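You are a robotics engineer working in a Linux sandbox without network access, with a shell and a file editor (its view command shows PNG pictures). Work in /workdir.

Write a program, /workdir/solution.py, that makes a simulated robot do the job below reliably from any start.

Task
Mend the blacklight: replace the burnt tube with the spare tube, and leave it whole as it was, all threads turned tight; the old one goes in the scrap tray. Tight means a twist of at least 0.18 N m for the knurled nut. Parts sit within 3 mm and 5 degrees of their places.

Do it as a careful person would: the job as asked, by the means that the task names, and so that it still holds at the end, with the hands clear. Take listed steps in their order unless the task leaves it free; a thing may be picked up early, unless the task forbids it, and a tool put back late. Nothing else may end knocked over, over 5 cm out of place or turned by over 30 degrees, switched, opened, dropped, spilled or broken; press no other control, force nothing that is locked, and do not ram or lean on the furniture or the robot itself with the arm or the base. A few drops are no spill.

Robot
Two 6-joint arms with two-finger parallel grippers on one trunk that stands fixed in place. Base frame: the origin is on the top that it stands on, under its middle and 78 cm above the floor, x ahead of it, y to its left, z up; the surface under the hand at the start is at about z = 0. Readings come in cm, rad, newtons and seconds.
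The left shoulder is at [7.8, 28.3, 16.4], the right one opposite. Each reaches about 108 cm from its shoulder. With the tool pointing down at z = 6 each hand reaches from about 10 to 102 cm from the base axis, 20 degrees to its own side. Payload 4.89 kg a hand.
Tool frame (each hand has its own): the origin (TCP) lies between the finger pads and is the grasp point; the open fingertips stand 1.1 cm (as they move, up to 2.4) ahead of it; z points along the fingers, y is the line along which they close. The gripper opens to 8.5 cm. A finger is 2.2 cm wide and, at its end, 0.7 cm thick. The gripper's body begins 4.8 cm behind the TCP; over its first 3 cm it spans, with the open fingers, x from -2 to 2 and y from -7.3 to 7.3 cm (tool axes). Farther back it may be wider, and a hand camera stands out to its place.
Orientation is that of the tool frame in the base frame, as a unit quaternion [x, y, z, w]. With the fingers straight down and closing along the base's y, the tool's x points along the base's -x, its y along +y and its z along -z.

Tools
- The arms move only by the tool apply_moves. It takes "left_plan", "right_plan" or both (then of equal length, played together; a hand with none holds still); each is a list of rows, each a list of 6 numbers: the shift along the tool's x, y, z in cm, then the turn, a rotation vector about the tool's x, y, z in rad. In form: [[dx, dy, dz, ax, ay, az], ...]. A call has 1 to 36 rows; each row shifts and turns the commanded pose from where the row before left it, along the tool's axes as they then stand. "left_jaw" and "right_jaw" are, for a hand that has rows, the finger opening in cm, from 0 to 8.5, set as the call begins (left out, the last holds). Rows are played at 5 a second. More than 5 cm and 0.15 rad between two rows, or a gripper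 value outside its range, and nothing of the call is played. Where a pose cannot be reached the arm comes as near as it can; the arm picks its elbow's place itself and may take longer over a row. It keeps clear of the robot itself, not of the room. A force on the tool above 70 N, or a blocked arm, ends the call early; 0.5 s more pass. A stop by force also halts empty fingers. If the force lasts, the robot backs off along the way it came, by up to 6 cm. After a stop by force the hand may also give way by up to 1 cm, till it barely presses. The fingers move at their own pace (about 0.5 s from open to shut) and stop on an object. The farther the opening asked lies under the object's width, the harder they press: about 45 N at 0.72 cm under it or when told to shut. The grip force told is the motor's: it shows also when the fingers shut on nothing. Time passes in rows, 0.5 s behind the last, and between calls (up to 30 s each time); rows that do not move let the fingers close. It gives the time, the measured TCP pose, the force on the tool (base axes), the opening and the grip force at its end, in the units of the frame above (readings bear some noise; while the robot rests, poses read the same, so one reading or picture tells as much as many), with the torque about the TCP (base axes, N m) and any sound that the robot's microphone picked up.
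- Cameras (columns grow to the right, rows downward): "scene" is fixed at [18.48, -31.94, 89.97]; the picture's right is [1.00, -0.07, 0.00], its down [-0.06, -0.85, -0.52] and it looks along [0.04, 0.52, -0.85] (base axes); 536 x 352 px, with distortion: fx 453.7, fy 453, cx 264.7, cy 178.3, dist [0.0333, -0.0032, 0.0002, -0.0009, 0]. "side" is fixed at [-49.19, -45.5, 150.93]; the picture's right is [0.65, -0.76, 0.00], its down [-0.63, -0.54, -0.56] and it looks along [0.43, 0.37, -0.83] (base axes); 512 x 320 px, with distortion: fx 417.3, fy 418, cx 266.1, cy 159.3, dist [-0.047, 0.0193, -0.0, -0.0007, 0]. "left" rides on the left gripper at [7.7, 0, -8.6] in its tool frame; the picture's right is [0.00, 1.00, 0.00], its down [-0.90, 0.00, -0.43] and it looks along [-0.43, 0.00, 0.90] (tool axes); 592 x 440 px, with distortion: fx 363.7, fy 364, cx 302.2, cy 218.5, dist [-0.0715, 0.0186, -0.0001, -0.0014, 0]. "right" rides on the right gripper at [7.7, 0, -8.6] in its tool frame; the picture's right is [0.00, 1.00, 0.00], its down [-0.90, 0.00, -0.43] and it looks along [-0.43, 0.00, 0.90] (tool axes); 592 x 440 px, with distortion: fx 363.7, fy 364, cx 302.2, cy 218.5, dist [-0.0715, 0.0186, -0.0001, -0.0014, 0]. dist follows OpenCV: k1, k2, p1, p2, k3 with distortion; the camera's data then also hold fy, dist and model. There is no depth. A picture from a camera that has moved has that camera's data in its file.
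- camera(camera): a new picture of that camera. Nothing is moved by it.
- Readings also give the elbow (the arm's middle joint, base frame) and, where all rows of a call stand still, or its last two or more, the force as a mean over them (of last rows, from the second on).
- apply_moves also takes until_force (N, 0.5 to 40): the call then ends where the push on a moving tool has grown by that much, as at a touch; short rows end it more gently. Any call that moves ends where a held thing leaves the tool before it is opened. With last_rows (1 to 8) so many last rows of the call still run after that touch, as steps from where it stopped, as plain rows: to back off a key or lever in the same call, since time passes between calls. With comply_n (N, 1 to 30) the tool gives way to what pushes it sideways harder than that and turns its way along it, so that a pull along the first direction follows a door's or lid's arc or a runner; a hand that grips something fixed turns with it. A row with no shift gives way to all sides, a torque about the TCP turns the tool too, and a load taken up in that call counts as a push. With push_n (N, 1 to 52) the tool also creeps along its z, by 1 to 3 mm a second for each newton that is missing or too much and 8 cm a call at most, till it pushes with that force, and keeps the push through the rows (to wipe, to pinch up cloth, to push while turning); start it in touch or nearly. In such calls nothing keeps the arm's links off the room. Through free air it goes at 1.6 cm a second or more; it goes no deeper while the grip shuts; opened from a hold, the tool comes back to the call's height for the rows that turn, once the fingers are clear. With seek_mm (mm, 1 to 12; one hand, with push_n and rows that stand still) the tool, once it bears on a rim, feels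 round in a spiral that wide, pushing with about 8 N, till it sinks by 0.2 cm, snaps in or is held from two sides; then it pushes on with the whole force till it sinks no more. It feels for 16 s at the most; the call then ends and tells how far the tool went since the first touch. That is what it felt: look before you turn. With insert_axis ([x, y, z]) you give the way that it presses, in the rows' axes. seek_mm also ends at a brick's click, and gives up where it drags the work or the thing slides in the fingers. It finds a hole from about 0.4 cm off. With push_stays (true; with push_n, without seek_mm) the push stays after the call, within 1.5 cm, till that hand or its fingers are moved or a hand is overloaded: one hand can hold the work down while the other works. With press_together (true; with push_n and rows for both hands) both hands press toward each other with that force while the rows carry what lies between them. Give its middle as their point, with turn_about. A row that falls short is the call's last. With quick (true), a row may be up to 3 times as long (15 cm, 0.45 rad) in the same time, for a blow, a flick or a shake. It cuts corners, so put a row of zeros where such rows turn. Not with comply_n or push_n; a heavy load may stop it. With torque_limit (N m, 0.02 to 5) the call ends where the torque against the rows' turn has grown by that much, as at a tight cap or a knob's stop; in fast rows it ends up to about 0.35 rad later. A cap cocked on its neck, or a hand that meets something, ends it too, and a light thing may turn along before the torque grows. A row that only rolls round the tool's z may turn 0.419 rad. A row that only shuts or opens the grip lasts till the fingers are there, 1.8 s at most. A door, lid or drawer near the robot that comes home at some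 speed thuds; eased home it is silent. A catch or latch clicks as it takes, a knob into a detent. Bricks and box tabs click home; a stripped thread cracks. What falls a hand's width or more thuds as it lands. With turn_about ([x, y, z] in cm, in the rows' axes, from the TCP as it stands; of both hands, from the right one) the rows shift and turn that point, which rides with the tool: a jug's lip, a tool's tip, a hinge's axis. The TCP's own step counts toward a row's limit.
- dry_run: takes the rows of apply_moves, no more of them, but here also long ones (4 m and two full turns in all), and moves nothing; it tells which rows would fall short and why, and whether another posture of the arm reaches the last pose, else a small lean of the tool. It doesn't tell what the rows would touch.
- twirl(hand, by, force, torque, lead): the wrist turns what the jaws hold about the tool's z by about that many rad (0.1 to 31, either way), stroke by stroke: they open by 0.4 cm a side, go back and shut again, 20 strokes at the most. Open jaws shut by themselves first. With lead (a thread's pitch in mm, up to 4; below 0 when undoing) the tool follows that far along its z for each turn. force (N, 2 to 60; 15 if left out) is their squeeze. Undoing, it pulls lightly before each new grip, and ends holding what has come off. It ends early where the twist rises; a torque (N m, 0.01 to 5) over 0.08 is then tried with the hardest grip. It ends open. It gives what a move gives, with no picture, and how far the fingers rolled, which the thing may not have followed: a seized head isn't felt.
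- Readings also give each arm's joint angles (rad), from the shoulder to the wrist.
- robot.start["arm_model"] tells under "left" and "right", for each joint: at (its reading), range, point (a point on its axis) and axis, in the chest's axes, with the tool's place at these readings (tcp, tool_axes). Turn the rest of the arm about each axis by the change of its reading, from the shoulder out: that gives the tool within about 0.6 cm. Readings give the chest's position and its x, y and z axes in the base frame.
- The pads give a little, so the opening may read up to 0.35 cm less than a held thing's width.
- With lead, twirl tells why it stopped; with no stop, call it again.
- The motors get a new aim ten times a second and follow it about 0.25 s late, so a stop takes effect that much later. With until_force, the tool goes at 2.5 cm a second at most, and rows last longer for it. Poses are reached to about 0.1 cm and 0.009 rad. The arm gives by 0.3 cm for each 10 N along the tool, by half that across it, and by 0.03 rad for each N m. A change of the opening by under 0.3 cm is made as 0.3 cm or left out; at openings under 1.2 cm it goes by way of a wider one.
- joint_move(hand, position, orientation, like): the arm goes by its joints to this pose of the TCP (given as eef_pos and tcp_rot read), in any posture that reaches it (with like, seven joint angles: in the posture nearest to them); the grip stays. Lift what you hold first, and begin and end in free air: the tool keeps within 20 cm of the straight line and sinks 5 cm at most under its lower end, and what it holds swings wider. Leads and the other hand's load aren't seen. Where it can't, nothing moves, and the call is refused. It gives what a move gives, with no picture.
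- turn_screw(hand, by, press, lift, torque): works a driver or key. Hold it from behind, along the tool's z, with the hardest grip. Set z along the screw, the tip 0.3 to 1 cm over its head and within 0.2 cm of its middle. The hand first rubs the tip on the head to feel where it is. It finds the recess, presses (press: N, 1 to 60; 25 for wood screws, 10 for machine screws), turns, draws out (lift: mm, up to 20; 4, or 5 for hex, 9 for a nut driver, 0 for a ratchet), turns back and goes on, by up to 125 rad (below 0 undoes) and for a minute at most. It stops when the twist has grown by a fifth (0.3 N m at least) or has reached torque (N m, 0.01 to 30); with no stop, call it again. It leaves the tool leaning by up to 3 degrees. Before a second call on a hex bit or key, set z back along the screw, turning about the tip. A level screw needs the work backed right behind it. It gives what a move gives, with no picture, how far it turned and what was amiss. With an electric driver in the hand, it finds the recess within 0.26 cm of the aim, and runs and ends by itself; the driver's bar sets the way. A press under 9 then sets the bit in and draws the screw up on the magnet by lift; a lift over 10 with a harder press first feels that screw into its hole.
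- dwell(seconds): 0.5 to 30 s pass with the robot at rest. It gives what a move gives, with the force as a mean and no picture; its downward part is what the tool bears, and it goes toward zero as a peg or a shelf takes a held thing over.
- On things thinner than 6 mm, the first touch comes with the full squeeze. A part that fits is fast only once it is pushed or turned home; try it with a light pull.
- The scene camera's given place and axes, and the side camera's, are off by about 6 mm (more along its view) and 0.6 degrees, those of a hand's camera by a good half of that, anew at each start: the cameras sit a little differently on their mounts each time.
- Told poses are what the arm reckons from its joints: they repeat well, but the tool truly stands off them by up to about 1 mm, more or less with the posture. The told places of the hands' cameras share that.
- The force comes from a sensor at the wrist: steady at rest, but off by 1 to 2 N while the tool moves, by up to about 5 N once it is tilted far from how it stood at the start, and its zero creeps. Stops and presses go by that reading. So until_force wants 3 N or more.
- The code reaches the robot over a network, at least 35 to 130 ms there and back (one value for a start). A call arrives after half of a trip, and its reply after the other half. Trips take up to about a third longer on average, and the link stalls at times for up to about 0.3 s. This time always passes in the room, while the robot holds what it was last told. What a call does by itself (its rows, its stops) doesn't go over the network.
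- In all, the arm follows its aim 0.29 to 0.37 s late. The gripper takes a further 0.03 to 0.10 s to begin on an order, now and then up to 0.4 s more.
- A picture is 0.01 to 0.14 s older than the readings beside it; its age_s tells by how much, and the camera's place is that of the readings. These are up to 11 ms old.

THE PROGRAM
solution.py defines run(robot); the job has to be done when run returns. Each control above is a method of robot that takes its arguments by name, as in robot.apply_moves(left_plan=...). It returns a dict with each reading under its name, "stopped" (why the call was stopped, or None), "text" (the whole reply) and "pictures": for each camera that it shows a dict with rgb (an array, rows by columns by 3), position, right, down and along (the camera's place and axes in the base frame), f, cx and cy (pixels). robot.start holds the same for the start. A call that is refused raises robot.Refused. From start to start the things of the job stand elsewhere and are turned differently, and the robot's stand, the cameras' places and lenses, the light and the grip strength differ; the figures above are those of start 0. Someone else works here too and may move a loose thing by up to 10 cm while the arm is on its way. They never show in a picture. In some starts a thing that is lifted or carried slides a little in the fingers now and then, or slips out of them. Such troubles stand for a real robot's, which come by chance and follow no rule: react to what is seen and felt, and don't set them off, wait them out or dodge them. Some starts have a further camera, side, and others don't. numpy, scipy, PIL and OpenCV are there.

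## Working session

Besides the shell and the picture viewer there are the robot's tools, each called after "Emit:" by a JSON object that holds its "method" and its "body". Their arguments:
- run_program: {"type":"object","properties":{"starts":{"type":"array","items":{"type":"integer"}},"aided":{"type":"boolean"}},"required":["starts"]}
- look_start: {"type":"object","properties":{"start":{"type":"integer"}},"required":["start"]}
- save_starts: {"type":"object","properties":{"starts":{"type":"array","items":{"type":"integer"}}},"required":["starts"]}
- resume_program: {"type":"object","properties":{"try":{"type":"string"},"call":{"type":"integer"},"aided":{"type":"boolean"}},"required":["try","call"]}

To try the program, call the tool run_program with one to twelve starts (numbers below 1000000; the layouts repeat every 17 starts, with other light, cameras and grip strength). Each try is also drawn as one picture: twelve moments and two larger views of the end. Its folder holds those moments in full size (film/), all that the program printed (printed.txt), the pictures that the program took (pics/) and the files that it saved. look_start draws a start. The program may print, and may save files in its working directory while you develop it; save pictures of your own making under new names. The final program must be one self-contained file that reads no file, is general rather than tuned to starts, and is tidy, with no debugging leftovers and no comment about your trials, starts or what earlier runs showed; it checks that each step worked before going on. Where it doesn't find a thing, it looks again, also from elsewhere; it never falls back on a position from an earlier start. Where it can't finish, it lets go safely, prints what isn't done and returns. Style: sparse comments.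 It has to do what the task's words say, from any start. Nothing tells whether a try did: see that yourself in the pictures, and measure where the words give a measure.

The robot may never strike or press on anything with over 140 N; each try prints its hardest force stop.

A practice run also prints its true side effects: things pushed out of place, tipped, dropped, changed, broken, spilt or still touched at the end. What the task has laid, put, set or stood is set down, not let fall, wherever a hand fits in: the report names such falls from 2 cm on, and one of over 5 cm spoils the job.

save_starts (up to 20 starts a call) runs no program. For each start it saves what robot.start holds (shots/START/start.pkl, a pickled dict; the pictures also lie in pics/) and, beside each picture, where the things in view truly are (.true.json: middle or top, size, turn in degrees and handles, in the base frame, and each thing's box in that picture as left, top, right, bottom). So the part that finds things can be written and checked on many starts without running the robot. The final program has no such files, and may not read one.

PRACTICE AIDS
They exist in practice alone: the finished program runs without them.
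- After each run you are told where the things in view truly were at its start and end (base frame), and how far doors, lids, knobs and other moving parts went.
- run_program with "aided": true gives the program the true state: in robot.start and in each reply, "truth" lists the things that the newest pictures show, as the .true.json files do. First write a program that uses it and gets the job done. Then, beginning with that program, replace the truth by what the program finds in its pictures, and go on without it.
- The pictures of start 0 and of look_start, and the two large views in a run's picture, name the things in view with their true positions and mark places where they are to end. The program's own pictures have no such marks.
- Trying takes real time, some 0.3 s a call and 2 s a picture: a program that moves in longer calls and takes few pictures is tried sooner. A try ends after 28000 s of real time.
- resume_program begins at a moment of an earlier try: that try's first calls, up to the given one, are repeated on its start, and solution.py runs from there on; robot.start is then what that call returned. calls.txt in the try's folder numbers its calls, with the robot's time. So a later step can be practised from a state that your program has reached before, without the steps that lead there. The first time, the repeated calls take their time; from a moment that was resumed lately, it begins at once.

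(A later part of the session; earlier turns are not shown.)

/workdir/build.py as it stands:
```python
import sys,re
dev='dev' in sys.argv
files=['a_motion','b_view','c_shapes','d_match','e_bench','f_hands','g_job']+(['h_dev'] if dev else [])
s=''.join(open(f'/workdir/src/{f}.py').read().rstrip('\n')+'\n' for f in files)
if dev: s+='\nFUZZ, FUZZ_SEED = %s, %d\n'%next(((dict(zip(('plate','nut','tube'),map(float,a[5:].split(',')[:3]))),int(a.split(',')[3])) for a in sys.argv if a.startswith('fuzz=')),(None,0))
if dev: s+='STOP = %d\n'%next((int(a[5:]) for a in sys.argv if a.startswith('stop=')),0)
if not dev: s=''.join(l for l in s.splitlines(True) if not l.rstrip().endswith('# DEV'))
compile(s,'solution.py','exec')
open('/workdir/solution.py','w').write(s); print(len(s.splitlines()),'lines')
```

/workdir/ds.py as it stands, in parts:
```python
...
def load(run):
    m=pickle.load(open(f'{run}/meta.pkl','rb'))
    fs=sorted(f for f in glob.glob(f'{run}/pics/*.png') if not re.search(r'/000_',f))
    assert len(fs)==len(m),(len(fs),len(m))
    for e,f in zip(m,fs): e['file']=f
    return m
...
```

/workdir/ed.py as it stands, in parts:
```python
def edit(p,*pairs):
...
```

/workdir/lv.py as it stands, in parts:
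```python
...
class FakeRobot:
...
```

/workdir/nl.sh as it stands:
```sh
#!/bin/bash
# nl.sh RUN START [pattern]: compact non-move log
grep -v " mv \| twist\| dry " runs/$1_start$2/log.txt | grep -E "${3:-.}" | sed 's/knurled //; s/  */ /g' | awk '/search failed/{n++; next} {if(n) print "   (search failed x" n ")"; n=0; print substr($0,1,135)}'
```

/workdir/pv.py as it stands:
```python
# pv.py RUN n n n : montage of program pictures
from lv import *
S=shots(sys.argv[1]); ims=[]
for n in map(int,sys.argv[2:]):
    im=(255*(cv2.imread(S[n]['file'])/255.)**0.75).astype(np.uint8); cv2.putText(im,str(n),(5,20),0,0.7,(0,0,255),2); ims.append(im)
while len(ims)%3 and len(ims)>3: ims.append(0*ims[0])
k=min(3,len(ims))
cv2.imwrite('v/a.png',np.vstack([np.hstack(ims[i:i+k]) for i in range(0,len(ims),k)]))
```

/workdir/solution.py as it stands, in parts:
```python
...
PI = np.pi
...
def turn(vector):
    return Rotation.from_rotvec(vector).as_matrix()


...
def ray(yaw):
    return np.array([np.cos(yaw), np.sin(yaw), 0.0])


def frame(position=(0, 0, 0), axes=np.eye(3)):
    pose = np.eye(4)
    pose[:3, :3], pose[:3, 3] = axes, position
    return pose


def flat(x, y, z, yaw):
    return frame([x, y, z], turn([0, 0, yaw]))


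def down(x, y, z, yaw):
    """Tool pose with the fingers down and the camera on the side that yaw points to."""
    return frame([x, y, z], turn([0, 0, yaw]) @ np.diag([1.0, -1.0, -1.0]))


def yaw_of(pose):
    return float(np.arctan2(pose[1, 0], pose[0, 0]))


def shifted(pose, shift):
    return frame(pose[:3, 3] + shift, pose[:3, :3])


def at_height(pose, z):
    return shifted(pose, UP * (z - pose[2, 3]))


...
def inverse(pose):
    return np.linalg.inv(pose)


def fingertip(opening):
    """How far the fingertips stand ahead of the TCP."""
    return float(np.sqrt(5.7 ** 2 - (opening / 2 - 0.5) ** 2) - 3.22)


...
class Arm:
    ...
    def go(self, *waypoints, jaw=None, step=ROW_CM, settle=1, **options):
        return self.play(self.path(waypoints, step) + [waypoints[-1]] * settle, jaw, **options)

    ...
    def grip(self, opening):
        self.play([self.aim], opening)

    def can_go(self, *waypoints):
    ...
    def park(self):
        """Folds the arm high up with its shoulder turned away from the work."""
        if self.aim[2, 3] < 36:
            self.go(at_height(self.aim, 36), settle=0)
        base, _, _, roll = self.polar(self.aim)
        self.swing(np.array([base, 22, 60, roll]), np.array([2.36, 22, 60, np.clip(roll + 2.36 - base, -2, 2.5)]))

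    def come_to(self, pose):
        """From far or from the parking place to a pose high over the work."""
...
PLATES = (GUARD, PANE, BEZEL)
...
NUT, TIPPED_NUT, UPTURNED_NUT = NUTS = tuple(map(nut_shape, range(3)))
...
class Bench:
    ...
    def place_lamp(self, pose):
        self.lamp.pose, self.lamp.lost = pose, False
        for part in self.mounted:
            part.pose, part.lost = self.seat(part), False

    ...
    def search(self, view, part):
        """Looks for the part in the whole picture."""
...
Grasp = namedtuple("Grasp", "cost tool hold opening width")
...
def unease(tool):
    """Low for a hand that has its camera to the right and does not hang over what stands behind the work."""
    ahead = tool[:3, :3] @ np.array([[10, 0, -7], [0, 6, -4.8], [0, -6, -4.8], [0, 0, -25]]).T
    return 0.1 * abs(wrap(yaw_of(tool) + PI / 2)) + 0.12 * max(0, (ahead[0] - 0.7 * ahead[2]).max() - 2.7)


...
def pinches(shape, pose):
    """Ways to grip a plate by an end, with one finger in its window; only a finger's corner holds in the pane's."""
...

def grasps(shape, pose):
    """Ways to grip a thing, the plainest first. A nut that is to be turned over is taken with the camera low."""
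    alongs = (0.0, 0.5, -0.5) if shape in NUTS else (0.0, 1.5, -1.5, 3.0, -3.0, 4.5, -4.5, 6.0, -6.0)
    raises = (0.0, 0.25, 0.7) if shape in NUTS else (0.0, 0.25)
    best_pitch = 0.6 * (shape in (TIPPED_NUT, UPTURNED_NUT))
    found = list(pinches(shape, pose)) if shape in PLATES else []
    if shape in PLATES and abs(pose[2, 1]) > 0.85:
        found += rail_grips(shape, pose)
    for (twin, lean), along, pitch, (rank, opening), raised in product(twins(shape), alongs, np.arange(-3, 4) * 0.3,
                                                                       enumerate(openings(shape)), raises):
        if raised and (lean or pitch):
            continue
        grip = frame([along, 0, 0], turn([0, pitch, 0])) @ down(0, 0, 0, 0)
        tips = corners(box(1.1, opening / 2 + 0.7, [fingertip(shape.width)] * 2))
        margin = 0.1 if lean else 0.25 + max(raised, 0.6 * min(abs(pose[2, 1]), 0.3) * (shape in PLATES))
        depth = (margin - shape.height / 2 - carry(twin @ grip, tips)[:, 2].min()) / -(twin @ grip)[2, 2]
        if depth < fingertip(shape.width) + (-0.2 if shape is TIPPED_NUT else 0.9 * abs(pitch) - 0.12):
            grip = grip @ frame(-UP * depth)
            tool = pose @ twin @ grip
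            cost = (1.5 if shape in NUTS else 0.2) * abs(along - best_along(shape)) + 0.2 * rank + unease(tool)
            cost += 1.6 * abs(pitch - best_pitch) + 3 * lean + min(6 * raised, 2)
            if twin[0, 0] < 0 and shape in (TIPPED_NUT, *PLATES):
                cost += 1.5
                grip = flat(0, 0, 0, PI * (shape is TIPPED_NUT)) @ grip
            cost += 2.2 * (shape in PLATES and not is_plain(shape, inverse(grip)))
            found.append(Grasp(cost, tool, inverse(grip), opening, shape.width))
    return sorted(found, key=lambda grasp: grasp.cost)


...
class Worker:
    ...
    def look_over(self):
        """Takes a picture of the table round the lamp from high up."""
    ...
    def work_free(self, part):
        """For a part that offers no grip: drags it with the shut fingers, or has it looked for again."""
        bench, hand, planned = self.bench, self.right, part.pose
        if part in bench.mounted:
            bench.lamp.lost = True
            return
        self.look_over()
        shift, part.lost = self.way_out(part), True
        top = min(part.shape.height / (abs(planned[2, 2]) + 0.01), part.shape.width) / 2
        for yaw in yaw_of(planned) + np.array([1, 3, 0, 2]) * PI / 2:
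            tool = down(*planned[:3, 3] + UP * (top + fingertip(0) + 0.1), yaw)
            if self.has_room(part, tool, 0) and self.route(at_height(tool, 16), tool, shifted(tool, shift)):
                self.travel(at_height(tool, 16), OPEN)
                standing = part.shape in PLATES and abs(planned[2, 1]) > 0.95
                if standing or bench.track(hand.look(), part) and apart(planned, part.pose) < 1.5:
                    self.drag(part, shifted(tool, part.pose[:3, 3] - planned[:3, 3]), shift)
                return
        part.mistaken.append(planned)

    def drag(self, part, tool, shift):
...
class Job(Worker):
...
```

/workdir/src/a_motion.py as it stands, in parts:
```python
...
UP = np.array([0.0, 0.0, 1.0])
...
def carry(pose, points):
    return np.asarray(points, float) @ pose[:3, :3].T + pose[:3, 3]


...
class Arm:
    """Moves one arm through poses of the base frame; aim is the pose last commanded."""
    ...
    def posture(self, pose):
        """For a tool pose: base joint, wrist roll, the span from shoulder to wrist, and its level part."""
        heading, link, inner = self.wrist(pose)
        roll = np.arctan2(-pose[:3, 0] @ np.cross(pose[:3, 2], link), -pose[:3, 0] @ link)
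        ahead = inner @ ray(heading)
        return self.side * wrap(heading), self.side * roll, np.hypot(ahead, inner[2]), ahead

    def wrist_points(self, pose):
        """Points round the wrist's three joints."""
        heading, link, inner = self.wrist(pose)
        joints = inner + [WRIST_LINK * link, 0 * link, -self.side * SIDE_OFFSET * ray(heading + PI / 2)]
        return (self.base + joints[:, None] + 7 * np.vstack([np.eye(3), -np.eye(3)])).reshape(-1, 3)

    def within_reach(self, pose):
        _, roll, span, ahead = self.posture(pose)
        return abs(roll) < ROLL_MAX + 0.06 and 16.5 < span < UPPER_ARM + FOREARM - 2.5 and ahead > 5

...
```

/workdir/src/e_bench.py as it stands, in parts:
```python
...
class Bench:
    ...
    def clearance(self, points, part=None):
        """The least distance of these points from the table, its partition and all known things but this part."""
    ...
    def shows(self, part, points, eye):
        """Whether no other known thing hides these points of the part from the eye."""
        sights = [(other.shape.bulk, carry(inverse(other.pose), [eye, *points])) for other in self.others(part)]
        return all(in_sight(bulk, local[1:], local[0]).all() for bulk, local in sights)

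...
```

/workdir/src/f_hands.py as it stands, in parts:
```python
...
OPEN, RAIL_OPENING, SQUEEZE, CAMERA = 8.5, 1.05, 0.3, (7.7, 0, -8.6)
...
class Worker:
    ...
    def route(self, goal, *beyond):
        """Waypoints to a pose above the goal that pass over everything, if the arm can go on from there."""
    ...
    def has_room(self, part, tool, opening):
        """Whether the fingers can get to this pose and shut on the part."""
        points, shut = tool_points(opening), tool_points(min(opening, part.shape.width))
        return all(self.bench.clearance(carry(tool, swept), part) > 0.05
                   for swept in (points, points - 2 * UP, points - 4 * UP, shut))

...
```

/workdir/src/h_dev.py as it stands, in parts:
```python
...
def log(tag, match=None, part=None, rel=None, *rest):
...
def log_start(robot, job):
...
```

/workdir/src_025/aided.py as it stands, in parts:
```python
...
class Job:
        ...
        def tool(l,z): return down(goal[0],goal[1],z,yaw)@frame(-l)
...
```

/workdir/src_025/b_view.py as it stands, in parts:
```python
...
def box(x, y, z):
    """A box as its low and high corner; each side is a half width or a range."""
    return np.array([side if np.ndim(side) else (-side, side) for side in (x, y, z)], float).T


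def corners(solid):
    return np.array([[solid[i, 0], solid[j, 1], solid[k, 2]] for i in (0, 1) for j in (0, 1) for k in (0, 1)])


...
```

View /workdir/v/a.png

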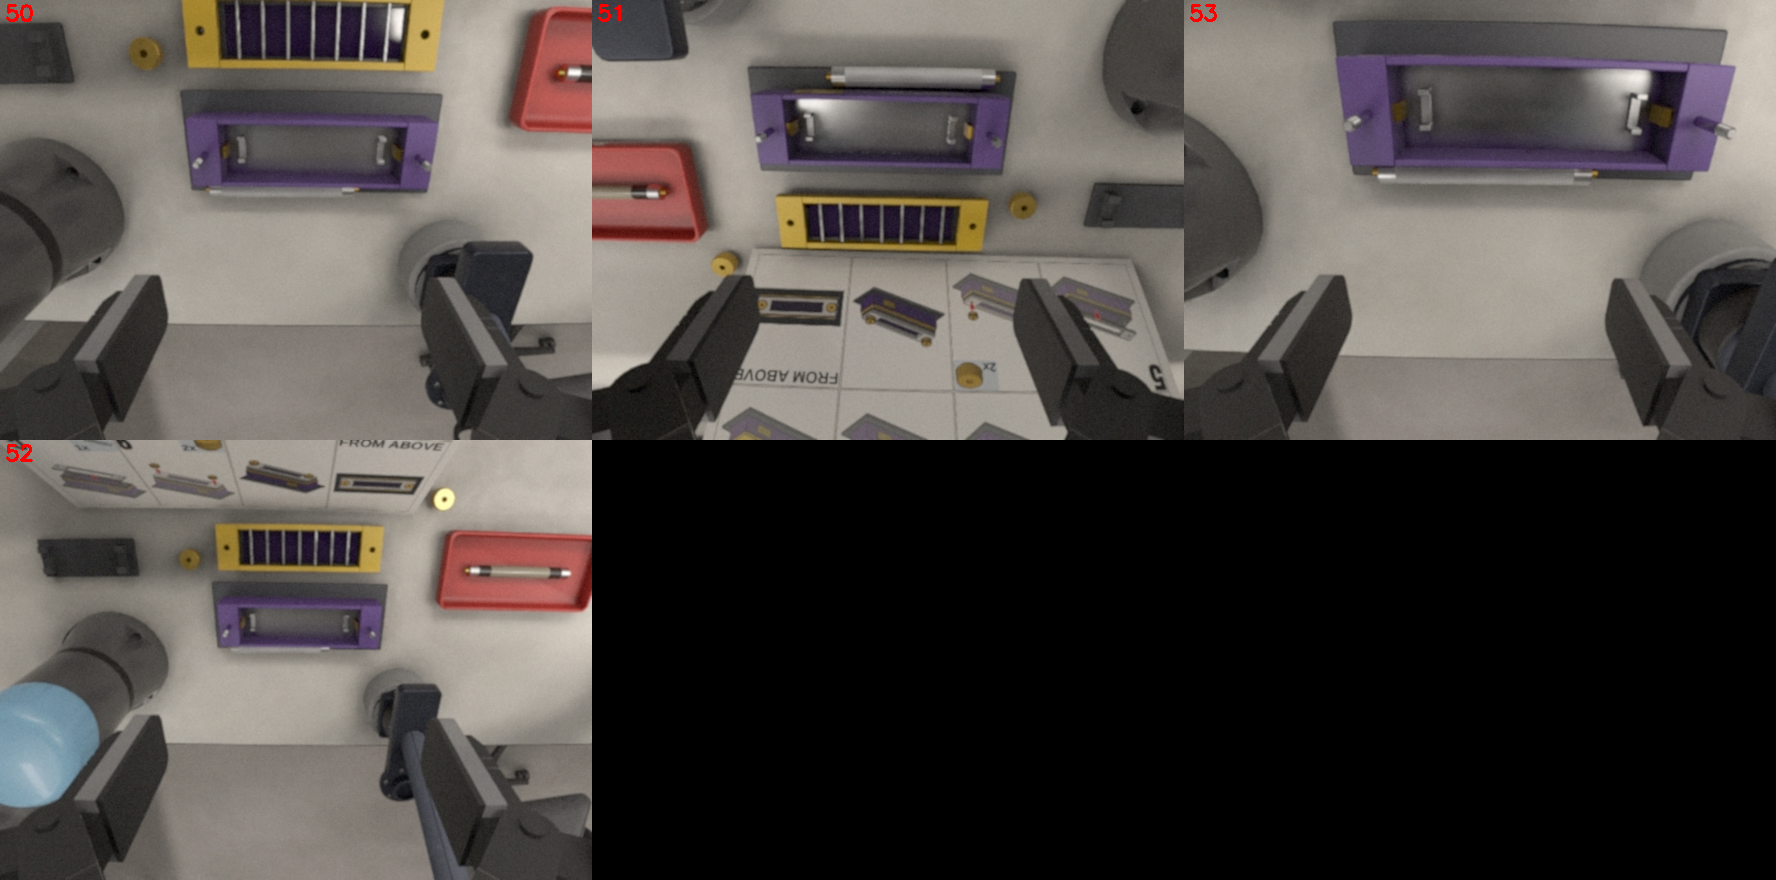

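```bash
cd /workdir && awk '$1<340' runs/030_start1/log.txt | awk '/SLIP/{f=1} f' | grep " dry " | sed 's/^ *[0-9.]* *//' | cut -c1-330 | awk 'NR%14==1' | head -12; awk '$1<340' runs/030_start1/log.txt | grep " dry " | sed "s/.*n[0-9]* ['\"]//; s/[0-9.]\+/N/g" | cut -c1-170 | sort | uniq -c | sort -rn | head; python3 pv.py 030_start1 19 21
```

```text
dry r [ 5.96 30.88  2.89] z[-0.22 -0.2  -0.96] y43 n12 'right hand would fall short: row 8, 9, 10, 11, 12 (row 8: the arm would meet the other arm; short by 2.6 cm and 0.087 rad; no clear posture reaches the last pose from here)'
dry r [ 5.73 30.4   2.83] z[-0.09  0.1  -0.99] y43 n11 'right hand would fall short: row 8, 9, 10, 11 (row 8: the arm would meet the other arm; short by 0.9 cm and 0.035 rad; no clear posture reaches the last pose from here)'
dry r [ 5.35 30.01  3.05] z[ 0.13  0.29 -0.95] y41 n12 "right hand would fall short: row 11, 12 (row 11: the arm would meet the robot's body; short by 1.9 cm and 0.0 rad; no clear posture reaches the last pose from here)"
dry r [ 5.04 30.34  3.05] z[ 0.3   0.11 -0.95] y-135 n23 "right hand would fall short: row 22, 23 (row 22: the arm would meet the robot's body; short by 3.2 cm and 0.0 rad; no clear posture reaches the last pose from here)"
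dry l [ 4.87 29.57  3.03] z[ 0.34  0.46 -0.82] y-142 n36 "left hand would fall short: row 17, 18, 19, 20, 21, 22, 23, 24, 25, 26, 27, 28, 29, 30, 31, 32, 33, 34 (row 17: the arm can't take that pose from this posture; short by 1.2 cm and 0.122 rad; no clear posture reaches the last pose from here)"
dry r [ 5.96 30.88  2.89] z[-0.22 -0.2  -0.96] y-137 n23 'right hand would fall short: row 19, 20, 21, 22, 23 (row 19: the arm would meet the other arm; short by 2.3 cm and 0.122 rad; no clear posture reaches the last pose from here)'
dry r [ 6.14 29.96  3.3 ] z[-0.25  0.27 -0.93] y-137 n24 "right hand would fall short: row 23, 24 (row 23: the arm would meet the robot's body; short by 0.9 cm and 0.0 rad; no clear posture reaches the last pose from here)"
dry r [ 8.6  30.55  5.15] z[ 0.  0. -1.] y-47 n15 'right hand would fall short: row 10, 12, 13, 14 (row 10: the arm would meet the other arm; short by 0.4 cm and 0.0 rad; no clear posture reaches the last pose from here)'
dry r [ 4.59 30.61  3.05] z[ 0.3   0.12 -0.95] y-132 n23 "right hand would fall short: row 22, 23 (row 22: the arm would meet the robot's body; short by 3.2 cm and 0.0 rad; no clear posture reaches the last pose from here)"
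dry r [ 4.99 30.98  2.83] z[ 0.09 -0.09 -0.99] y-135 n22 'right hand would fall short: row 19, 20, 21, 22 (row 19: the arm would meet the other arm; short by 1.9 cm and 0.087 rad; no clear posture reaches the last pose from here)'
dry r [ 5.7  30.27  3.3 ] z[-0.26  0.26 -0.93] y-135 n23 "right hand would fall short: row 22, 23 (row 22: the arm would meet the robot's body; short by 0.9 cm and 0.0 rad; no clear posture reaches the last pose from here)"
dry r [ 5.36 31.38  3.05] z[-0.12 -0.3  -0.95] y43 n23 'right hand would fall short: row 19, 20, 21, 22, 23 (row 19: the arm would meet the other arm; short by 3.5 cm and 0.0 rad; no clear posture reaches the last pose from here)'
     47 right hand would fall short: row N, N, N, N, N (row N: the arm would meet the other arm; short by N cm and N rad; no clear posture reaches the last pose from here)'
     39 right hand would fall short: row N, N (row N: the arm would meet the robot's body; short by N cm and N rad; no clear posture reaches the last pose from here)"
     32 right hand would fall short: row N, N, N, N (row N: the arm would meet the other arm; short by N cm and N rad; no clear posture reaches the last pose from here)'
     23 right hand would fall short: row N, N, N, N, N, N (row N: the arm would meet the other arm; short by N cm and N rad; no clear posture reaches the last pose from here)'
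     15 right hand would fall short: row N, N, N (row N: the arm would meet the other arm; short by N cm and N rad; no clear posture reaches the last pose from here)'
      7 right hand would fall short: row N (row N: the arm would meet the robot's body; short by N cm and N rad; no clear posture reaches the last pose from here)"
      6 left hand would fall short: row N (row N: the arm would meet the robot's body; short by N cm and N rad; no clear posture reaches the last pose from here)"
      5 right hand would fall short: row N, N, N, N, N, N, N (row N: the arm would meet the robot's body; short by N cm and N rad; no clear posture reaches the last pose from her
      5 right hand would fall short: row N, N, N, N, N, N (row N: the arm would meet the robot's body; short by N cm and N rad; no clear posture reaches the last pose from here)"
      5 right hand would fall short: row N, N, N, N, N (row N: the arm would meet the robot's body; short by N cm and N rad; no clear posture reaches the last pose from here)"
```

View /workdir/v/a.png

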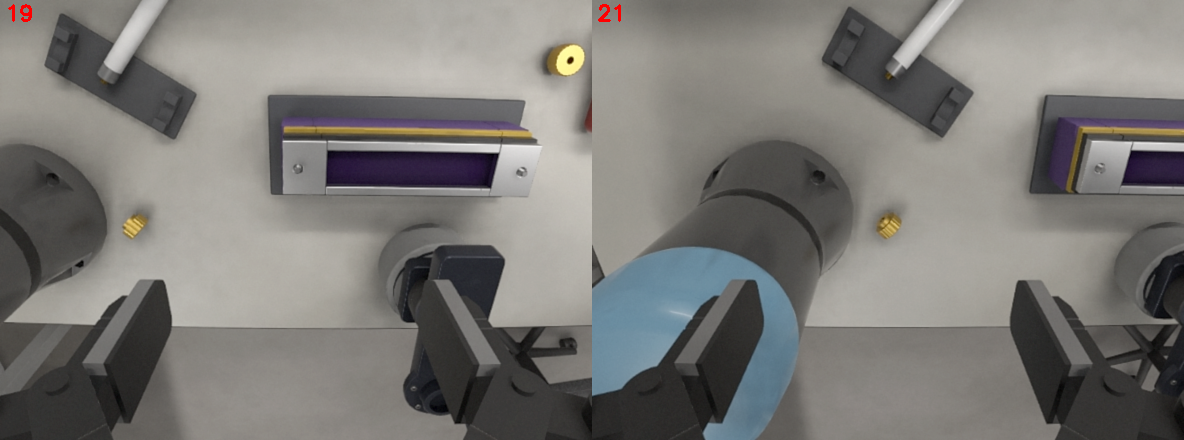

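```bash
cd /workdir && awk '$1<279.8' runs/030_start1/log.txt | awk '/SLIP/{f=1} f' | grep " dry " | python3 -c "
import sys,re
for l in sys.stdin:
    m=re.search(r'dry (.) \[(.*?)\] z\[(.*?)\] y(\S+).*?\(row \d+: (.*?); short by (\S+) cm',l)
    z=list(map(float,m[3].split()))
    if z[1]>0.3: print(m[1],m[2],'|',m[3],'|',m[4],m[5][-18:],m[6])
" | sort -u | head -20; cat > src/exp2.py <<'E'


def run(robot):
    job = Job(robot)
    right, left = job.right, job.left
    left.park()
    right.come_to(down(25, 0, 42, 0))
    for hand, target in ((right, left), (right, right)):
        for bearing in ((-90, -45, 0) if target is left else (90, 45, 0)):
            out = ray(np.radians(bearing))
            for jaw in (3.7, 0):
                hand.grip(jaw)
                row = []
                for lean, spin in ((0, 0), (0.5, PI), (0.9, PI), (1.2, PI), (0.5, PI / 2), (0.9, PI / 2), (0.9, -PI / 2)):
                    def pose(r):
                        return (flat(*(target.base[:2] + r * out[:2]), 1.2, np.radians(bearing)) @ frame(axes=turn([0, lean, 0]))
                                @ down(0, 0, fingertip(jaw), spin))
                    def ok(r):
                        p = pose(r)
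                        return hand.can_go(at_height(pose(r + 8), 30), pose(r + 8), p)
                    if not ok(18):
                        row.append("  -  ")
                        continue
                    lo, hi = 5, 18
                    for _ in range(5):
                        mid = (lo + hi) / 2
                        lo, hi = (lo, mid) if ok(mid) else (mid, hi)
                    row.append(f"{hi:5.1f}")
                print(target.name, bearing, jaw, *row)
E
python3 build.py && cat src/exp2.py >> solution.py
```

```text
l  4.38 29.42  2.62 |  0.57  0.53 -0.62 | 43 t the robot's body 2.2
l  4.87 29.57  3.03 |  0.34  0.46 -0.82 | -142  from this posture 1.2
l  4.87 29.57  3.03 |  0.34  0.46 -0.82 | -142 t the robot's body 3.6
l  4.87 29.57  3.03 |  0.34  0.46 -0.82 | 38 t the robot's body 3.5
r  4.38 29.42  2.62 |  0.57  0.53 -0.62 | 43 t the robot's body 3.6
r  4.38 29.42  2.62 |  0.57  0.53 -0.62 | 43 t the robot's body 3.7
r  4.57 29.9   3.03 |  0.49  0.31 -0.82 | -132 t the robot's body 1.1
r  4.57 29.9   3.03 |  0.49  0.31 -0.82 | -132 t the robot's body 3.5
r  4.57 29.9   3.03 |  0.49  0.31 -0.82 | 48 t the robot's body 3.5
r  4.81 29.81  2.87 |  0.41  0.38 -0.83 | -137 t the robot's body 1.1
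r  4.81 29.81  2.87 |  0.41  0.38 -0.83 | -137 t the robot's body 2.1
r  4.81 29.81  2.87 |  0.41  0.38 -0.83 | 43 t the robot's body 2.1
r  4.81 29.81  2.87 |  0.41  0.38 -0.83 | 43 t the robot's body 3.5
r  4.87 29.57  3.03 |  0.34  0.46 -0.82 | -142 t the robot's body 1.0
r  4.87 29.57  3.03 |  0.34  0.46 -0.82 | -142 t the robot's body 1.3
r  4.87 29.57  3.03 |  0.34  0.46 -0.82 | 38 t the robot's body 0.6
r  4.87 29.57  3.03 |  0.34  0.46 -0.82 | 38 t the robot's body 1.3
r  5.49 29.72  3.31 |  0.05  0.38 -0.92 | -142 t the robot's body 1.2
r  5.49 29.72  3.31 |  0.05  0.38 -0.92 | 38 t the robot's body 1.0
1950 lines
```

Emit:
{"method": "run_program", "body": {"starts": [1], "aided": true}}

```text
start 1: the program ran to its end; ended at 38 s after 274 calls; force stops 0; side effects: none; picture: runs/031_start1/film.png
truly, at the start (base frame, cm): tube guard middle [13.0, 5.0, 5.0], turned -90.0 degrees; filter pane middle [13.0, 5.0, 5.8], turned -90.0 degrees; lamp bezel middle [13.0, 5.0, 6.7], turned -90.0 degrees; spare tube middle [24.8, 26.2, 1.2], turned -41.0 degrees; knurled nut middle [13.0, 14.0, 7.9], turned -90.0 degrees; knurled nut middle [13.0, -4.0, 7.9], turned -90.0 degrees; scrap top [20.0, -24.0, 0.4], turned -90.0 degrees; leaflet middle [39.1, -4.9, 13.3], turned -96.0 degrees
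truly, at the end (base frame, cm): tube guard middle [13.0, 5.0, 5.0], turned -90.0 degrees; filter pane middle [13.0, 5.0, 5.8], turned -90.0 degrees; lamp bezel middle [13.0, 5.0, 6.7], turned -90.0 degrees; spare tube middle [24.8, 26.2, 1.2], turned -41.0 degrees; knurled nut middle [13.0, 14.0, 7.9], turned -90.0 degrees; knurled nut middle [13.0, -4.0, 7.9], turned -90.0 degrees; scrap top [20.0, -24.0, 0.4], turned -90.0 degrees; leaflet middle [39.1, -4.9, 13.3], turned -96.0 degrees; blacklight housing middle [13.0, 5.0, 3.9], turned -90.0 degrees
left -90 3.7  13.1   -     -     -     -     -     -  
left -90 0  13.1   -     -     -     -     -     -  
left -45 3.7  13.1  10.3   9.1   7.8   -     -    11.5
left -45 0  13.1  10.3   9.5   7.8   -     -     9.5
left 0 3.7   -     -     -     -     -     -     -  
left 0 0   -     -     -     -     -     -     -  
right 90 3.7   -    11.9   9.1   -    12.3  11.5  11.5
right 90 0   -    11.5   9.1   -    11.5   9.1   9.1
right 45 3.7   -    11.9   9.5   8.2  12.7  11.5  11.9
right 45 0   -    11.5   9.5   8.2  11.5   9.5   9.9
right 0 3.7   -    11.9   9.5   8.2  12.7  11.5  11.5
right 0 0   -    11.5   9.5   8.2  11.5   9.9   9.5
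```

```bash
cd /workdir && cat > /tmp/e.py <<'E'
from ed import edit
edit('f_hands',
('''def grasps(shape, pose):
''','''def face_grips(pose):
    """Ways to grip a nut that lies on its rim by its two faces, which let the hand lean along the rim."""
    for yaw, pitch, opening in product((-PI / 2, PI / 2), np.arange(-4, 5) * 0.3, (3.0, 2.3)):
        grip = flat(0, 0, 0, yaw) @ frame(axes=turn([0, pitch, 0])) @ down(0, 0, fingertip(NUT.height) - 0.35, 0)
        cost = 3.5 + abs(pitch) - 0.2 * opening + unease(pose @ grip)
        yield Grasp(cost, pose @ grip, inverse(grip), opening, NUT.height)


def grasps(shape, pose):
'''),
('''    found = list(pinches(shape, pose)) if shape in PLATES else []
''','''    found = list(pinches(shape, pose) if shape in PLATES else face_grips(pose) if shape is TIPPED_NUT else ())
'''),
('''                    self.drag(part, shifted(tool, part.pose[:3, 3] - planned[:3, 3]), shift)
                return
        part.mistaken.append(planned)
''','''                    return self.drag(part, shifted(tool, part.pose[:3, 3] - planned[:3, 3]), shift)
                if not part.lost:
                    return
        part.mistaken.append(planned)
'''))
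open('src/h_dev.py','a').write('''

def _resume(robot):
    """Sets the job's state by hand, for resume_program."""
    robot.start.setdefault("arm_model", {"left": {"point": [[6.02, 41.98, 0]]}, "right": {"point": [[6.02, -42.02, 0]]}})
    job = Job(robot)
    log_start(robot, job)
    bench = job.bench
    job.right.mount = np.array(RESUME["mount"])
    job.right.aim = down(*job.right.pose[:3, 3], yaw_of(job.right.pose))
    bench.place_lamp(flat(*RESUME["lamp"], 0, -PI / 2))
    for index, (x, y, z, yaw, lost) in RESUME["parts"].items():
        part = bench.parts[index]
        bench.mounted.discard(part)
        part.pose, part.lost = flat(x, y, z, np.radians(yaw)), lost
    job.steps[:] = job.steps[RESUME["steps"][0]:RESUME["steps"][1]]
    job.right.go(at_height(job.right.aim, 20))
    job.look_over()
    try:
        job.run()
    except Trouble as trouble:
        log("TROUBLE", None, None, None, trouble)
        print("stopped", trouble)
''')
E
PYTHONPATH=. python3 /tmp/e.py; python3 - <<'E'
import pickle
st=pickle.load(open('/workdir/shots/1/start.pkl','rb')); print(st['arm_model']['left']['point'][0],st['arm_model']['right']['point'][0],st['chest position'])
E
grep -n "" runs/030_start1/calls.txt | awk -F: '$1<4' | cut -c1-150; grep -E " 19[1-5]\.[0-9]" runs/030_start1/calls.txt | cut -c1-100; grep -E " 40[0-6]\.[0-9]" runs/030_start10/calls.txt | cut -c1-100; ./nl.sh 030 10 "track (nut|knurled|tube guard|burnt)|lamp black|search scrap" | awk '$1<400' | tail -14 | cut -c1-110
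cat > rs.py <<'E'
import sys,pickle,subprocess
def build(run,lamp,parts,steps):
    subprocess.run(['python3','build.py','dev'])
    m=[e for e in pickle.load(open(f'runs/{run}/meta.pkl','rb')) if e['hand']=='right'][-1]['mount']
    open('solution.py','a').write(f'RESUME = {dict(mount=m.round(6).tolist(),lamp=lamp,parts=parts,steps=steps)!r}\nrun = _resume\n')
E
```

```text
[6.0, 42.0, 0.0] [6.0, -42.0, 0.0] [-0.0, -0.01, 16.41]
1:1 1.1 s apply_moves
2:2 8.0 s apply_moves
3:3 9.0 s apply_moves
93 191.4 s apply_moves
94 191.5 s camera
95 191.8 s dry_run
96 193.1 s apply_moves
97 193.1 s dry_run
98 195.0 s apply_moves
99 195.0 s camera
225 401.0 s apply_moves
226 402.2 s apply_moves
227 403.2 s apply_moves
228 403.4 s dry_run
 51.6 search scrap tray #10 ok e0.60 c0.94 s0.89 at [ 20.09 -12.16 1.3 ] y89.8 t0.0
 64.1 lamp blacklight #12 ok e0.98 c0.74 s0.52 at [13.09 15. 0. ] y-90.1 t0.0 ERR [ 0.09 -0. 0. ] -0.1 tt0
 133.6 track nut/U #15 ok e0.78 c0.97 s1.00 at [28.59 -2.42 0.8 ] y-108.0 t0.0 ERR [-0.01 -0.02 0. ] -0.0 tt0
 144.8 lamp blacklight #17 ok e0.90 c0.82 s0.72 at [13.03 14.85 0. ] y-90.2 t0.0 ERR [ 0.03 -0.15 0. ] -0.2 tt
 214.3 track nut/U #20 ok e0.83 c0.97 s1.00 at [20.9 29.19 0.8 ] y-126.0 t0.0 ERR [ 0. -0.01 0. ] -0.0 tt0
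 223.8 lamp blacklight #22 ok e0.97 c0.79 s1.00 at [13.05 14.92 0. ] y-90.3 t0.0 ERR [ 0.05 -0.08 0. ] -0.3 tt
 279.9 lamp blacklight #30 ok e0.98 c0.74 s1.00 at [13.05 14.94 0. ] y-90.3 t0.0 ERR [ 0.05 -0.06 0. ] -0.3 tt
 332.8 lamp blacklight #38 ok e0.98 c0.82 s1.00 at [13.06 14.94 0. ] y-90.3 t0.0 ERR [ 0.06 -0.06 0. ] -0.3 tt
 351.7 track tube guard #41 ok e0.66 c0.99 s1.00 at [22.59 15.01 2.1 ] y-90.3 t0.0
 355.4 search scrap tray #42 ok e0.73 c0.99 s1.00 at [ 20.13 -14.02 1.3 ] y90.0 t0.0
 360.5 lamp blacklight #43 ok e0.97 c0.97 s0.54 at [13.08 14.95 0. ] y-90.4 t0.0
 381.2 track burnt tube #46 ok e0.59 c0.85 s1.00 at [ 20.03 -14.03 1.24] y-90.5 t1.1
 386.0 search scrap tray #47 ok e0.73 c0.99 s1.00 at [ 20.15 -14.04 1.3 ] y90.0 t0.0
 386.0 track burnt tube #47 ok e0.49 c0.65 s1.00 at [ 20.04 -13.99 1.2 ] y-90.3 t0.0
```

```bash
cd /workdir && python3 -c "
from rs import build
build('030_start1',(13.1,4.85),{1:(20,-24,1.3,-90,False),4:(24.8,26.2,1.2,-41,False),8:(21.4,-9.6,.8,0,False),9:(13.1,13.8,9,0,True)},(2,3))"
```

```text
2137 lines
```

Emit:
{"method": "resume_program", "body": {"try": "030_start1", "call": 96, "aided": true}}

```text
start 1: the program ran to its end; ended at 1655 s after 1893 calls; force stops 0; side effects: none; picture: runs/032_start1/film.png
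truly, at the start (base frame, cm): tube guard middle [13.0, 5.0, 5.0], turned -90.0 degrees; filter pane middle [13.0, 5.0, 5.8], turned -90.0 degrees; lamp bezel middle [13.0, 5.0, 6.7], turned -90.0 degrees; spare tube middle [24.8, 26.2, 1.2], turned -41.0 degrees; knurled nut middle [13.0, 14.0, 7.9], turned -90.0 degrees; knurled nut middle [13.0, -4.0, 7.9], turned -90.0 degrees; scrap top [20.0, -24.0, 0.4], turned -90.0 degrees; leaflet middle [39.1, -4.9, 13.3], turned -96.0 degrees
truly, at the end (base frame, cm): tube guard middle [13.1, 4.8, 5.0], turned -90.0 degrees; filter pane middle [13.1, 4.8, 5.9], turned -90.0 degrees; lamp bezel middle [13.1, 4.8, 6.7], turned -90.0 degrees; spare tube middle [24.8, 26.2, 1.2], turned -41.0 degrees; knurled nut middle [5.1, 30.9, 1.3], turned 135.0 degrees; knurled nut middle [21.4, -9.6, 0.8], turned -42.0 degrees; scrap top [20.0, -24.0, 0.4], turned -90.0 degrees; leaflet middle [39.1, -4.9, 13.3], turned -96.0 degrees; blacklight housing middle [13.1, 4.9, 3.9], turned -90.0 degrees
stopped the knurled nut could not be gripped
```

```bash
cd /workdir; ./nl.sh 032 1 | head -8; awk '/NO GRASP/{n++} n<1' runs/032_start1/log.txt | grep " dry " | python3 -c "
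import sys,re
for l in sys.stdin:
    m=re.search(r'dry (.) \[(.*?)\] z\[(.*?)\] y(\S+).*?short: row (.*?)\(row \d+: (.*?); short by (\S+) cm',l)
    z=list(map(float,m[3].split()))
    if z[1]>0.3 and z[0]<0: print(m[1],m[2],'|',m[3],'|',m[4],m[5][:30],m[6][-22:],m[7], re.search(r' n(\d+) ',l)[1])
" | sort -u | head -20; cat > t59.py <<'E'
from t30 import *
Arm.can_go.__globals__["log_dry"]=lambda *a:None
w=Job(FakeRobot()); b=w.bench; w.use=lambda h: setattr(w,'hand',h); R=np.radians
b.place_lamp(flat(13.1,4.85,0,-PI/2))
for p,P in ((b.leaflet,flat(39.2,-4.9,0,R(-96))),(b.tray,flat(20,-24,1.3,-PI/2)),(b.spare,flat(24.8,26.2,1.2,R(-41))),(b.nuts[0],flat(21.4,-9.6,.8,0)),(b.nuts[1],flat(5.14,30.85,1.3,R(-135)))):
    p.pose,p.lost=P,False; b.mounted.discard(p)
p=b.nuts[1]; p.shape=TIPPED_NUT; h=w.right; h.aim=down(14,30,26,0)
top = carry(p.pose, corners(box(*0.35 * p.shape.size[:2], [p.shape.height / 2] * 2)))
for g in face_grips(p.pose):
    if g.tool[1,2]>.3 and g.opening>2.5:
        hover=g.tool@frame(-UP*7)
        print(g.tool[:3,3].round(1),g.tool[:3,2].round(2),g.tool[:3,0].round(2),h.within_reach(g.tool),np.round(h.posture(g.tool),1),round(b.clearance(h.wrist_points(g.tool)),1),w.has_room(p,g.tool,g.opening),b.shows(p,top,carry(hover,CAMERA)),w.route(hover,g.tool) is not None)
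E
python3 t59.py
```

```text
 197.4 leaflet leaflet #1 ok e0.71 c0.78 s0.88 at [39.23 -4.93 0. ] y-96.0 t0.0 ERR [ 0.13 -0.03 -13.3 ] -0.0 tt0
 197.4 STEP take a nut off
 200.8 search nut/T #2 ok e0.61 c0.81 s1.00 at [ 5.73 30.41 1.3 ] y48.0 t0.0 ERR [ 0.63 -0.49 0. ] -0.0 tt90
 299.5 NO GRASP nut
 312.8 leaflet leaflet #3 ok e0.76 c0.81 s0.88 at [39.25 -4.93 0. ] y-96.1 t0.0 ERR [ 0.15 -0.03 -13.3 ] -0.1 tt0
 316.3 search nut/T #4 ok e0.65 c0.96 s1.00 at [ 5.17 30.85 1.3 ] y-137.3 t0.0 ERR [ 0.07 -0.05 0. ] 0.0 tt90
 392.1 NO GRASP nut
 405.8 leaflet leaflet #5 ok e0.75 c0.71 s0.88 at [39.24 -4.93 0. ] y-96.1 t0.0 ERR [ 0.14 -0.03 -13.3 ] -0.1 tt0
l  6.62 29.61  3.05 | -0.42  0.38 -0.83 | 138 24, 25   meet the robot's body 2.3 25
l  6.62 29.61  3.05 | -0.42  0.38 -0.83 | 138 32, 33   meet the robot's body 2.3 33
l  6.97 29.3   2.62 | -0.58  0.52 -0.62 | 138 28   meet the robot's body 2.3 28
l  6.97 29.3   2.62 | -0.58  0.52 -0.62 | 138 36   meet the robot's body 2.5 36
r  6.62 29.61  3.05 | -0.42  0.38 -0.83 | -42 13, 14   meet the robot's body 0.4 14
r  6.62 29.61  3.05 | -0.42  0.38 -0.83 | -42 23, 24   meet the robot's body 0.4 24
r  6.62 29.61  3.05 | -0.42  0.38 -0.83 | 138 35   meet the robot's body 3.5 35
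r  6.62 29.61  3.05 | -0.42  0.38 -0.83 | 138 35, 36   meet the robot's body 0.8 36
[ 6.5 29.5  2.1] [-0.66  0.66 -0.36] [-0.26  0.26  0.93] True [ 1.   2.2 49.3 48. ] -1.7 False True False
[ 6.3 29.7  2.6] [-0.55  0.55 -0.62] [-0.44  0.44  0.78] True [ 1.1  2.1 49.1 49.1] 0.3 True True False
[ 6.  30.   3.1] [-0.4   0.4  -0.83] [-0.58  0.58  0.56] True [ 1.2  2.1 52.1 52. ] 7.4 True True True
[ 6.  30.   3.1] [-0.4   0.4  -0.83] [ 0.58 -0.58 -0.56] True [ 1.2 -1.1 52.1 52. ] 7.4 True True True
[ 6.3 29.7  2.6] [-0.55  0.55 -0.62] [ 0.44 -0.44 -0.78] True [ 1.1 -1.1 49.1 49.1] 0.3 False False False
[ 6.5 29.5  2.1] [-0.66  0.66 -0.36] [ 0.26 -0.26 -0.93] True [ 1.  -0.9 49.3 48. ] -1.7 False True False
```

```bash
cd /workdir && cat > /tmp/e.py <<'E'
from ed import edit
edit('f_hands',
(('def face_grips(pose):','def grasps(shape, pose):'),'''def odd_grips(pose):
    """Ways to grip a nut that lies on its rim from any side, to fetch it out of a corner."""
    for yaw, lean in product(np.arange(16) * PI / 8, (0, 0.3, 0.5, 0.7, 0.9, 1.2)):
        tool = flat(*pose[:3, 3], yaw) @ frame(axes=turn([0, -lean, 0])) @ down(0, 0, fingertip(NUT.width) - 0.35, 0)
        yield Grasp(4.5 + lean + unease(tool), tool, inverse(tool) @ pose, 3.6, NUT.height)


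'''),
('face_grips(pose) if shape','odd_grips(pose) if shape'),
('''                    if hand.pressing and abs(hand.opening - grasp.width) < 0.3:
''','''                    if hand.pressing and (shape is TIPPED_NUT or abs(hand.opening - grasp.width) < 0.3):
'''))
E
PYTHONPATH=. python3 /tmp/e.py; sed -n '/^def odd_grips/,/^    alongs/p' src/f_hands.py; sed -i 's/face_grips/odd_grips/; s/g.tool\[1,2\]>.3 and/g.tool[1,2]>.4 and/' t59.py; python3 t59.py | cut -c1-130; python3 -c "
from rs import build
build('030_start1',(13.1,4.85),{1:(20,-24,1.3,-90,False),4:(24.8,26.2,1.2,-41,False),8:(21.4,-9.6,.8,0,False),9:(13.1,13.8,9,0,True)},(2,3))"
```

```text
def odd_grips(pose):
    """Ways to grip a nut that lies on its rim from any side, to fetch it out of a corner."""
    for yaw, lean in product(np.arange(16) * PI / 8, (0, 0.3, 0.5, 0.7, 0.9, 1.2)):
        tool = flat(*pose[:3, 3], yaw) @ frame(axes=turn([0, -lean, 0])) @ down(0, 0, fingertip(NUT.width) - 0.35, 0)
        yield Grasp(4.5 + lean + unease(tool), tool, inverse(tool) @ pose, 3.6, NUT.height)


def grasps(shape, pose):
    """Ways to grip a thing, the plainest first. A nut that is to be turned over is taken with the camera low."""
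    alongs = (0.0, 0.5, -0.5) if shape in NUTS else (0.0, 1.5, -1.5, 3.0, -3.0, 4.5, -4.5, 6.0, -6.0)
[ 4.2 29.9  2.9] [ 0.46  0.46 -0.76] [0.54 0.54 0.64] True [ 1.6 -2.5 52.2 52.2] 4.9 True True True
[ 4.  29.7  2.6] [ 0.55  0.55 -0.62] [0.44 0.44 0.78] True [ 1.6 -2.6 51.5 51.2] 4.0 True True True
[ 3.8 29.5  2.1] [ 0.66  0.66 -0.36] [0.26 0.26 0.93] True [ 1.7 -2.7 53.6 51.7] -4.7 True True False
[ 4.8 29.9  3.1] [ 0.18  0.44 -0.88] [0.34 0.81 0.48] True [ 1.4 -2.9 51.2 51.1] 12.7 True True True
[ 4.6 29.6  2.9] [ 0.25  0.6  -0.76] [0.29 0.71 0.64] True [ 1.5 -2.9 48.3 48.3] 1.0 True True True
[ 4.5 29.3  2.6] [ 0.3   0.72 -0.62] [0.24 0.57 0.78] True [ 1.5 -2.9 46.9 46.4] 0.2 True True False
[ 4.4 29.1  2.1] [ 0.36  0.86 -0.36] [0.14 0.33 0.93] False [ 1.5 -3.  48.  45.7] -5.4 True True False
[ 5.1 29.9  3.1] [ 0.    0.48 -0.88] [0.   0.88 0.48] True [ 1.4  3.  50.  49.9] 12.6 True True True
[ 5.1 29.5  2.9] [ 0.    0.64 -0.76] [0.   0.76 0.64] False [ 1.3  3.  46.6 46.6] 1.5 True True False
[ 5.1 29.2  2.6] [ 0.    0.78 -0.62] [0.   0.62 0.78] False [ 1.3  3.  44.7 44.2] 0.6 True True False
[ 5.1 28.9  2.1] [ 0.    0.93 -0.36] [0.   0.36 0.93] False [ 1.3  3.  45.2 42.7] -5.5 True True False
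[ 5.5 29.9  3.1] [-0.18  0.44 -0.88] [-0.34  0.81  0.48] True [ 1.3  2.5 50.8 50.6] 11.3 True True True
[ 5.7 29.6  2.9] [-0.25  0.6  -0.76] [-0.29  0.71  0.64] True [ 1.2  2.5 47.4 47.4] 2.8 True True True
[ 5.8 29.3  2.6] [-0.3   0.72 -0.62] [-0.24  0.57  0.78] True [ 1.2  2.6 45.5 45.2] 0.0 True True False
[ 5.9 29.1  2.1] [-0.36  0.86 -0.36] [-0.14  0.33  0.93] True [ 1.1  2.8 46.4 44.2] -4.9 False True False
[ 6.1 29.9  2.9] [-0.46  0.46 -0.76] [-0.54  0.54  0.64] True [ 1.2  2.1 50.9 50.9] 4.4 True True True
[ 6.3 29.7  2.6] [-0.55  0.55 -0.62] [-0.44  0.44  0.78] True [ 1.1  2.1 49.2 49.1] 0.3 True True False
[ 6.5 29.5  2.1] [-0.66  0.66 -0.36] [-0.26  0.26  0.93] True [ 1.   2.2 49.3 48. ] -1.7 False True False
2136 lines
```

Emit:
{"method": "resume_program", "body": {"try": "030_start1", "call": 96, "aided": true}}

```text
start 1: the program ran to its end; ended at 310 s after 213 calls; force stops 0; side effects: sw nut0 is still touched; picture: runs/033_start1/film.png
truly, at the start (base frame, cm): tube guard middle [13.0, 5.0, 5.0], turned -90.0 degrees; filter pane middle [13.0, 5.0, 5.8], turned -90.0 degrees; lamp bezel middle [13.0, 5.0, 6.7], turned -90.0 degrees; spare tube middle [24.8, 26.2, 1.2], turned -41.0 degrees; knurled nut middle [13.0, 14.0, 7.9], turned -90.0 degrees; knurled nut middle [13.0, -4.0, 7.9], turned -90.0 degrees; scrap top [20.0, -24.0, 0.4], turned -90.0 degrees; leaflet middle [39.1, -4.9, 13.3], turned -96.0 degrees
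truly, at the end (base frame, cm): tube guard middle [13.1, 4.8, 5.0], turned -90.0 degrees; filter pane middle [13.1, 4.8, 5.9], turned -90.0 degrees; lamp bezel middle [13.1, 4.8, 6.7], turned -90.0 degrees; spare tube middle [24.8, 26.2, 1.2], turned -41.0 degrees; knurled nut middle [5.2, 28.4, 5.3], turned 134.0 degrees; knurled nut middle [21.4, -9.6, 0.8], turned -42.0 degrees; scrap top [20.0, -24.0, 0.4], turned -90.0 degrees; tube cradle middle [19.3, 29.9, 1.1], turned -122.0 degrees; blacklight housing middle [13.1, 4.9, 3.9], turned -90.0 degrees
stopped there is no room to set the knurled nut down
```

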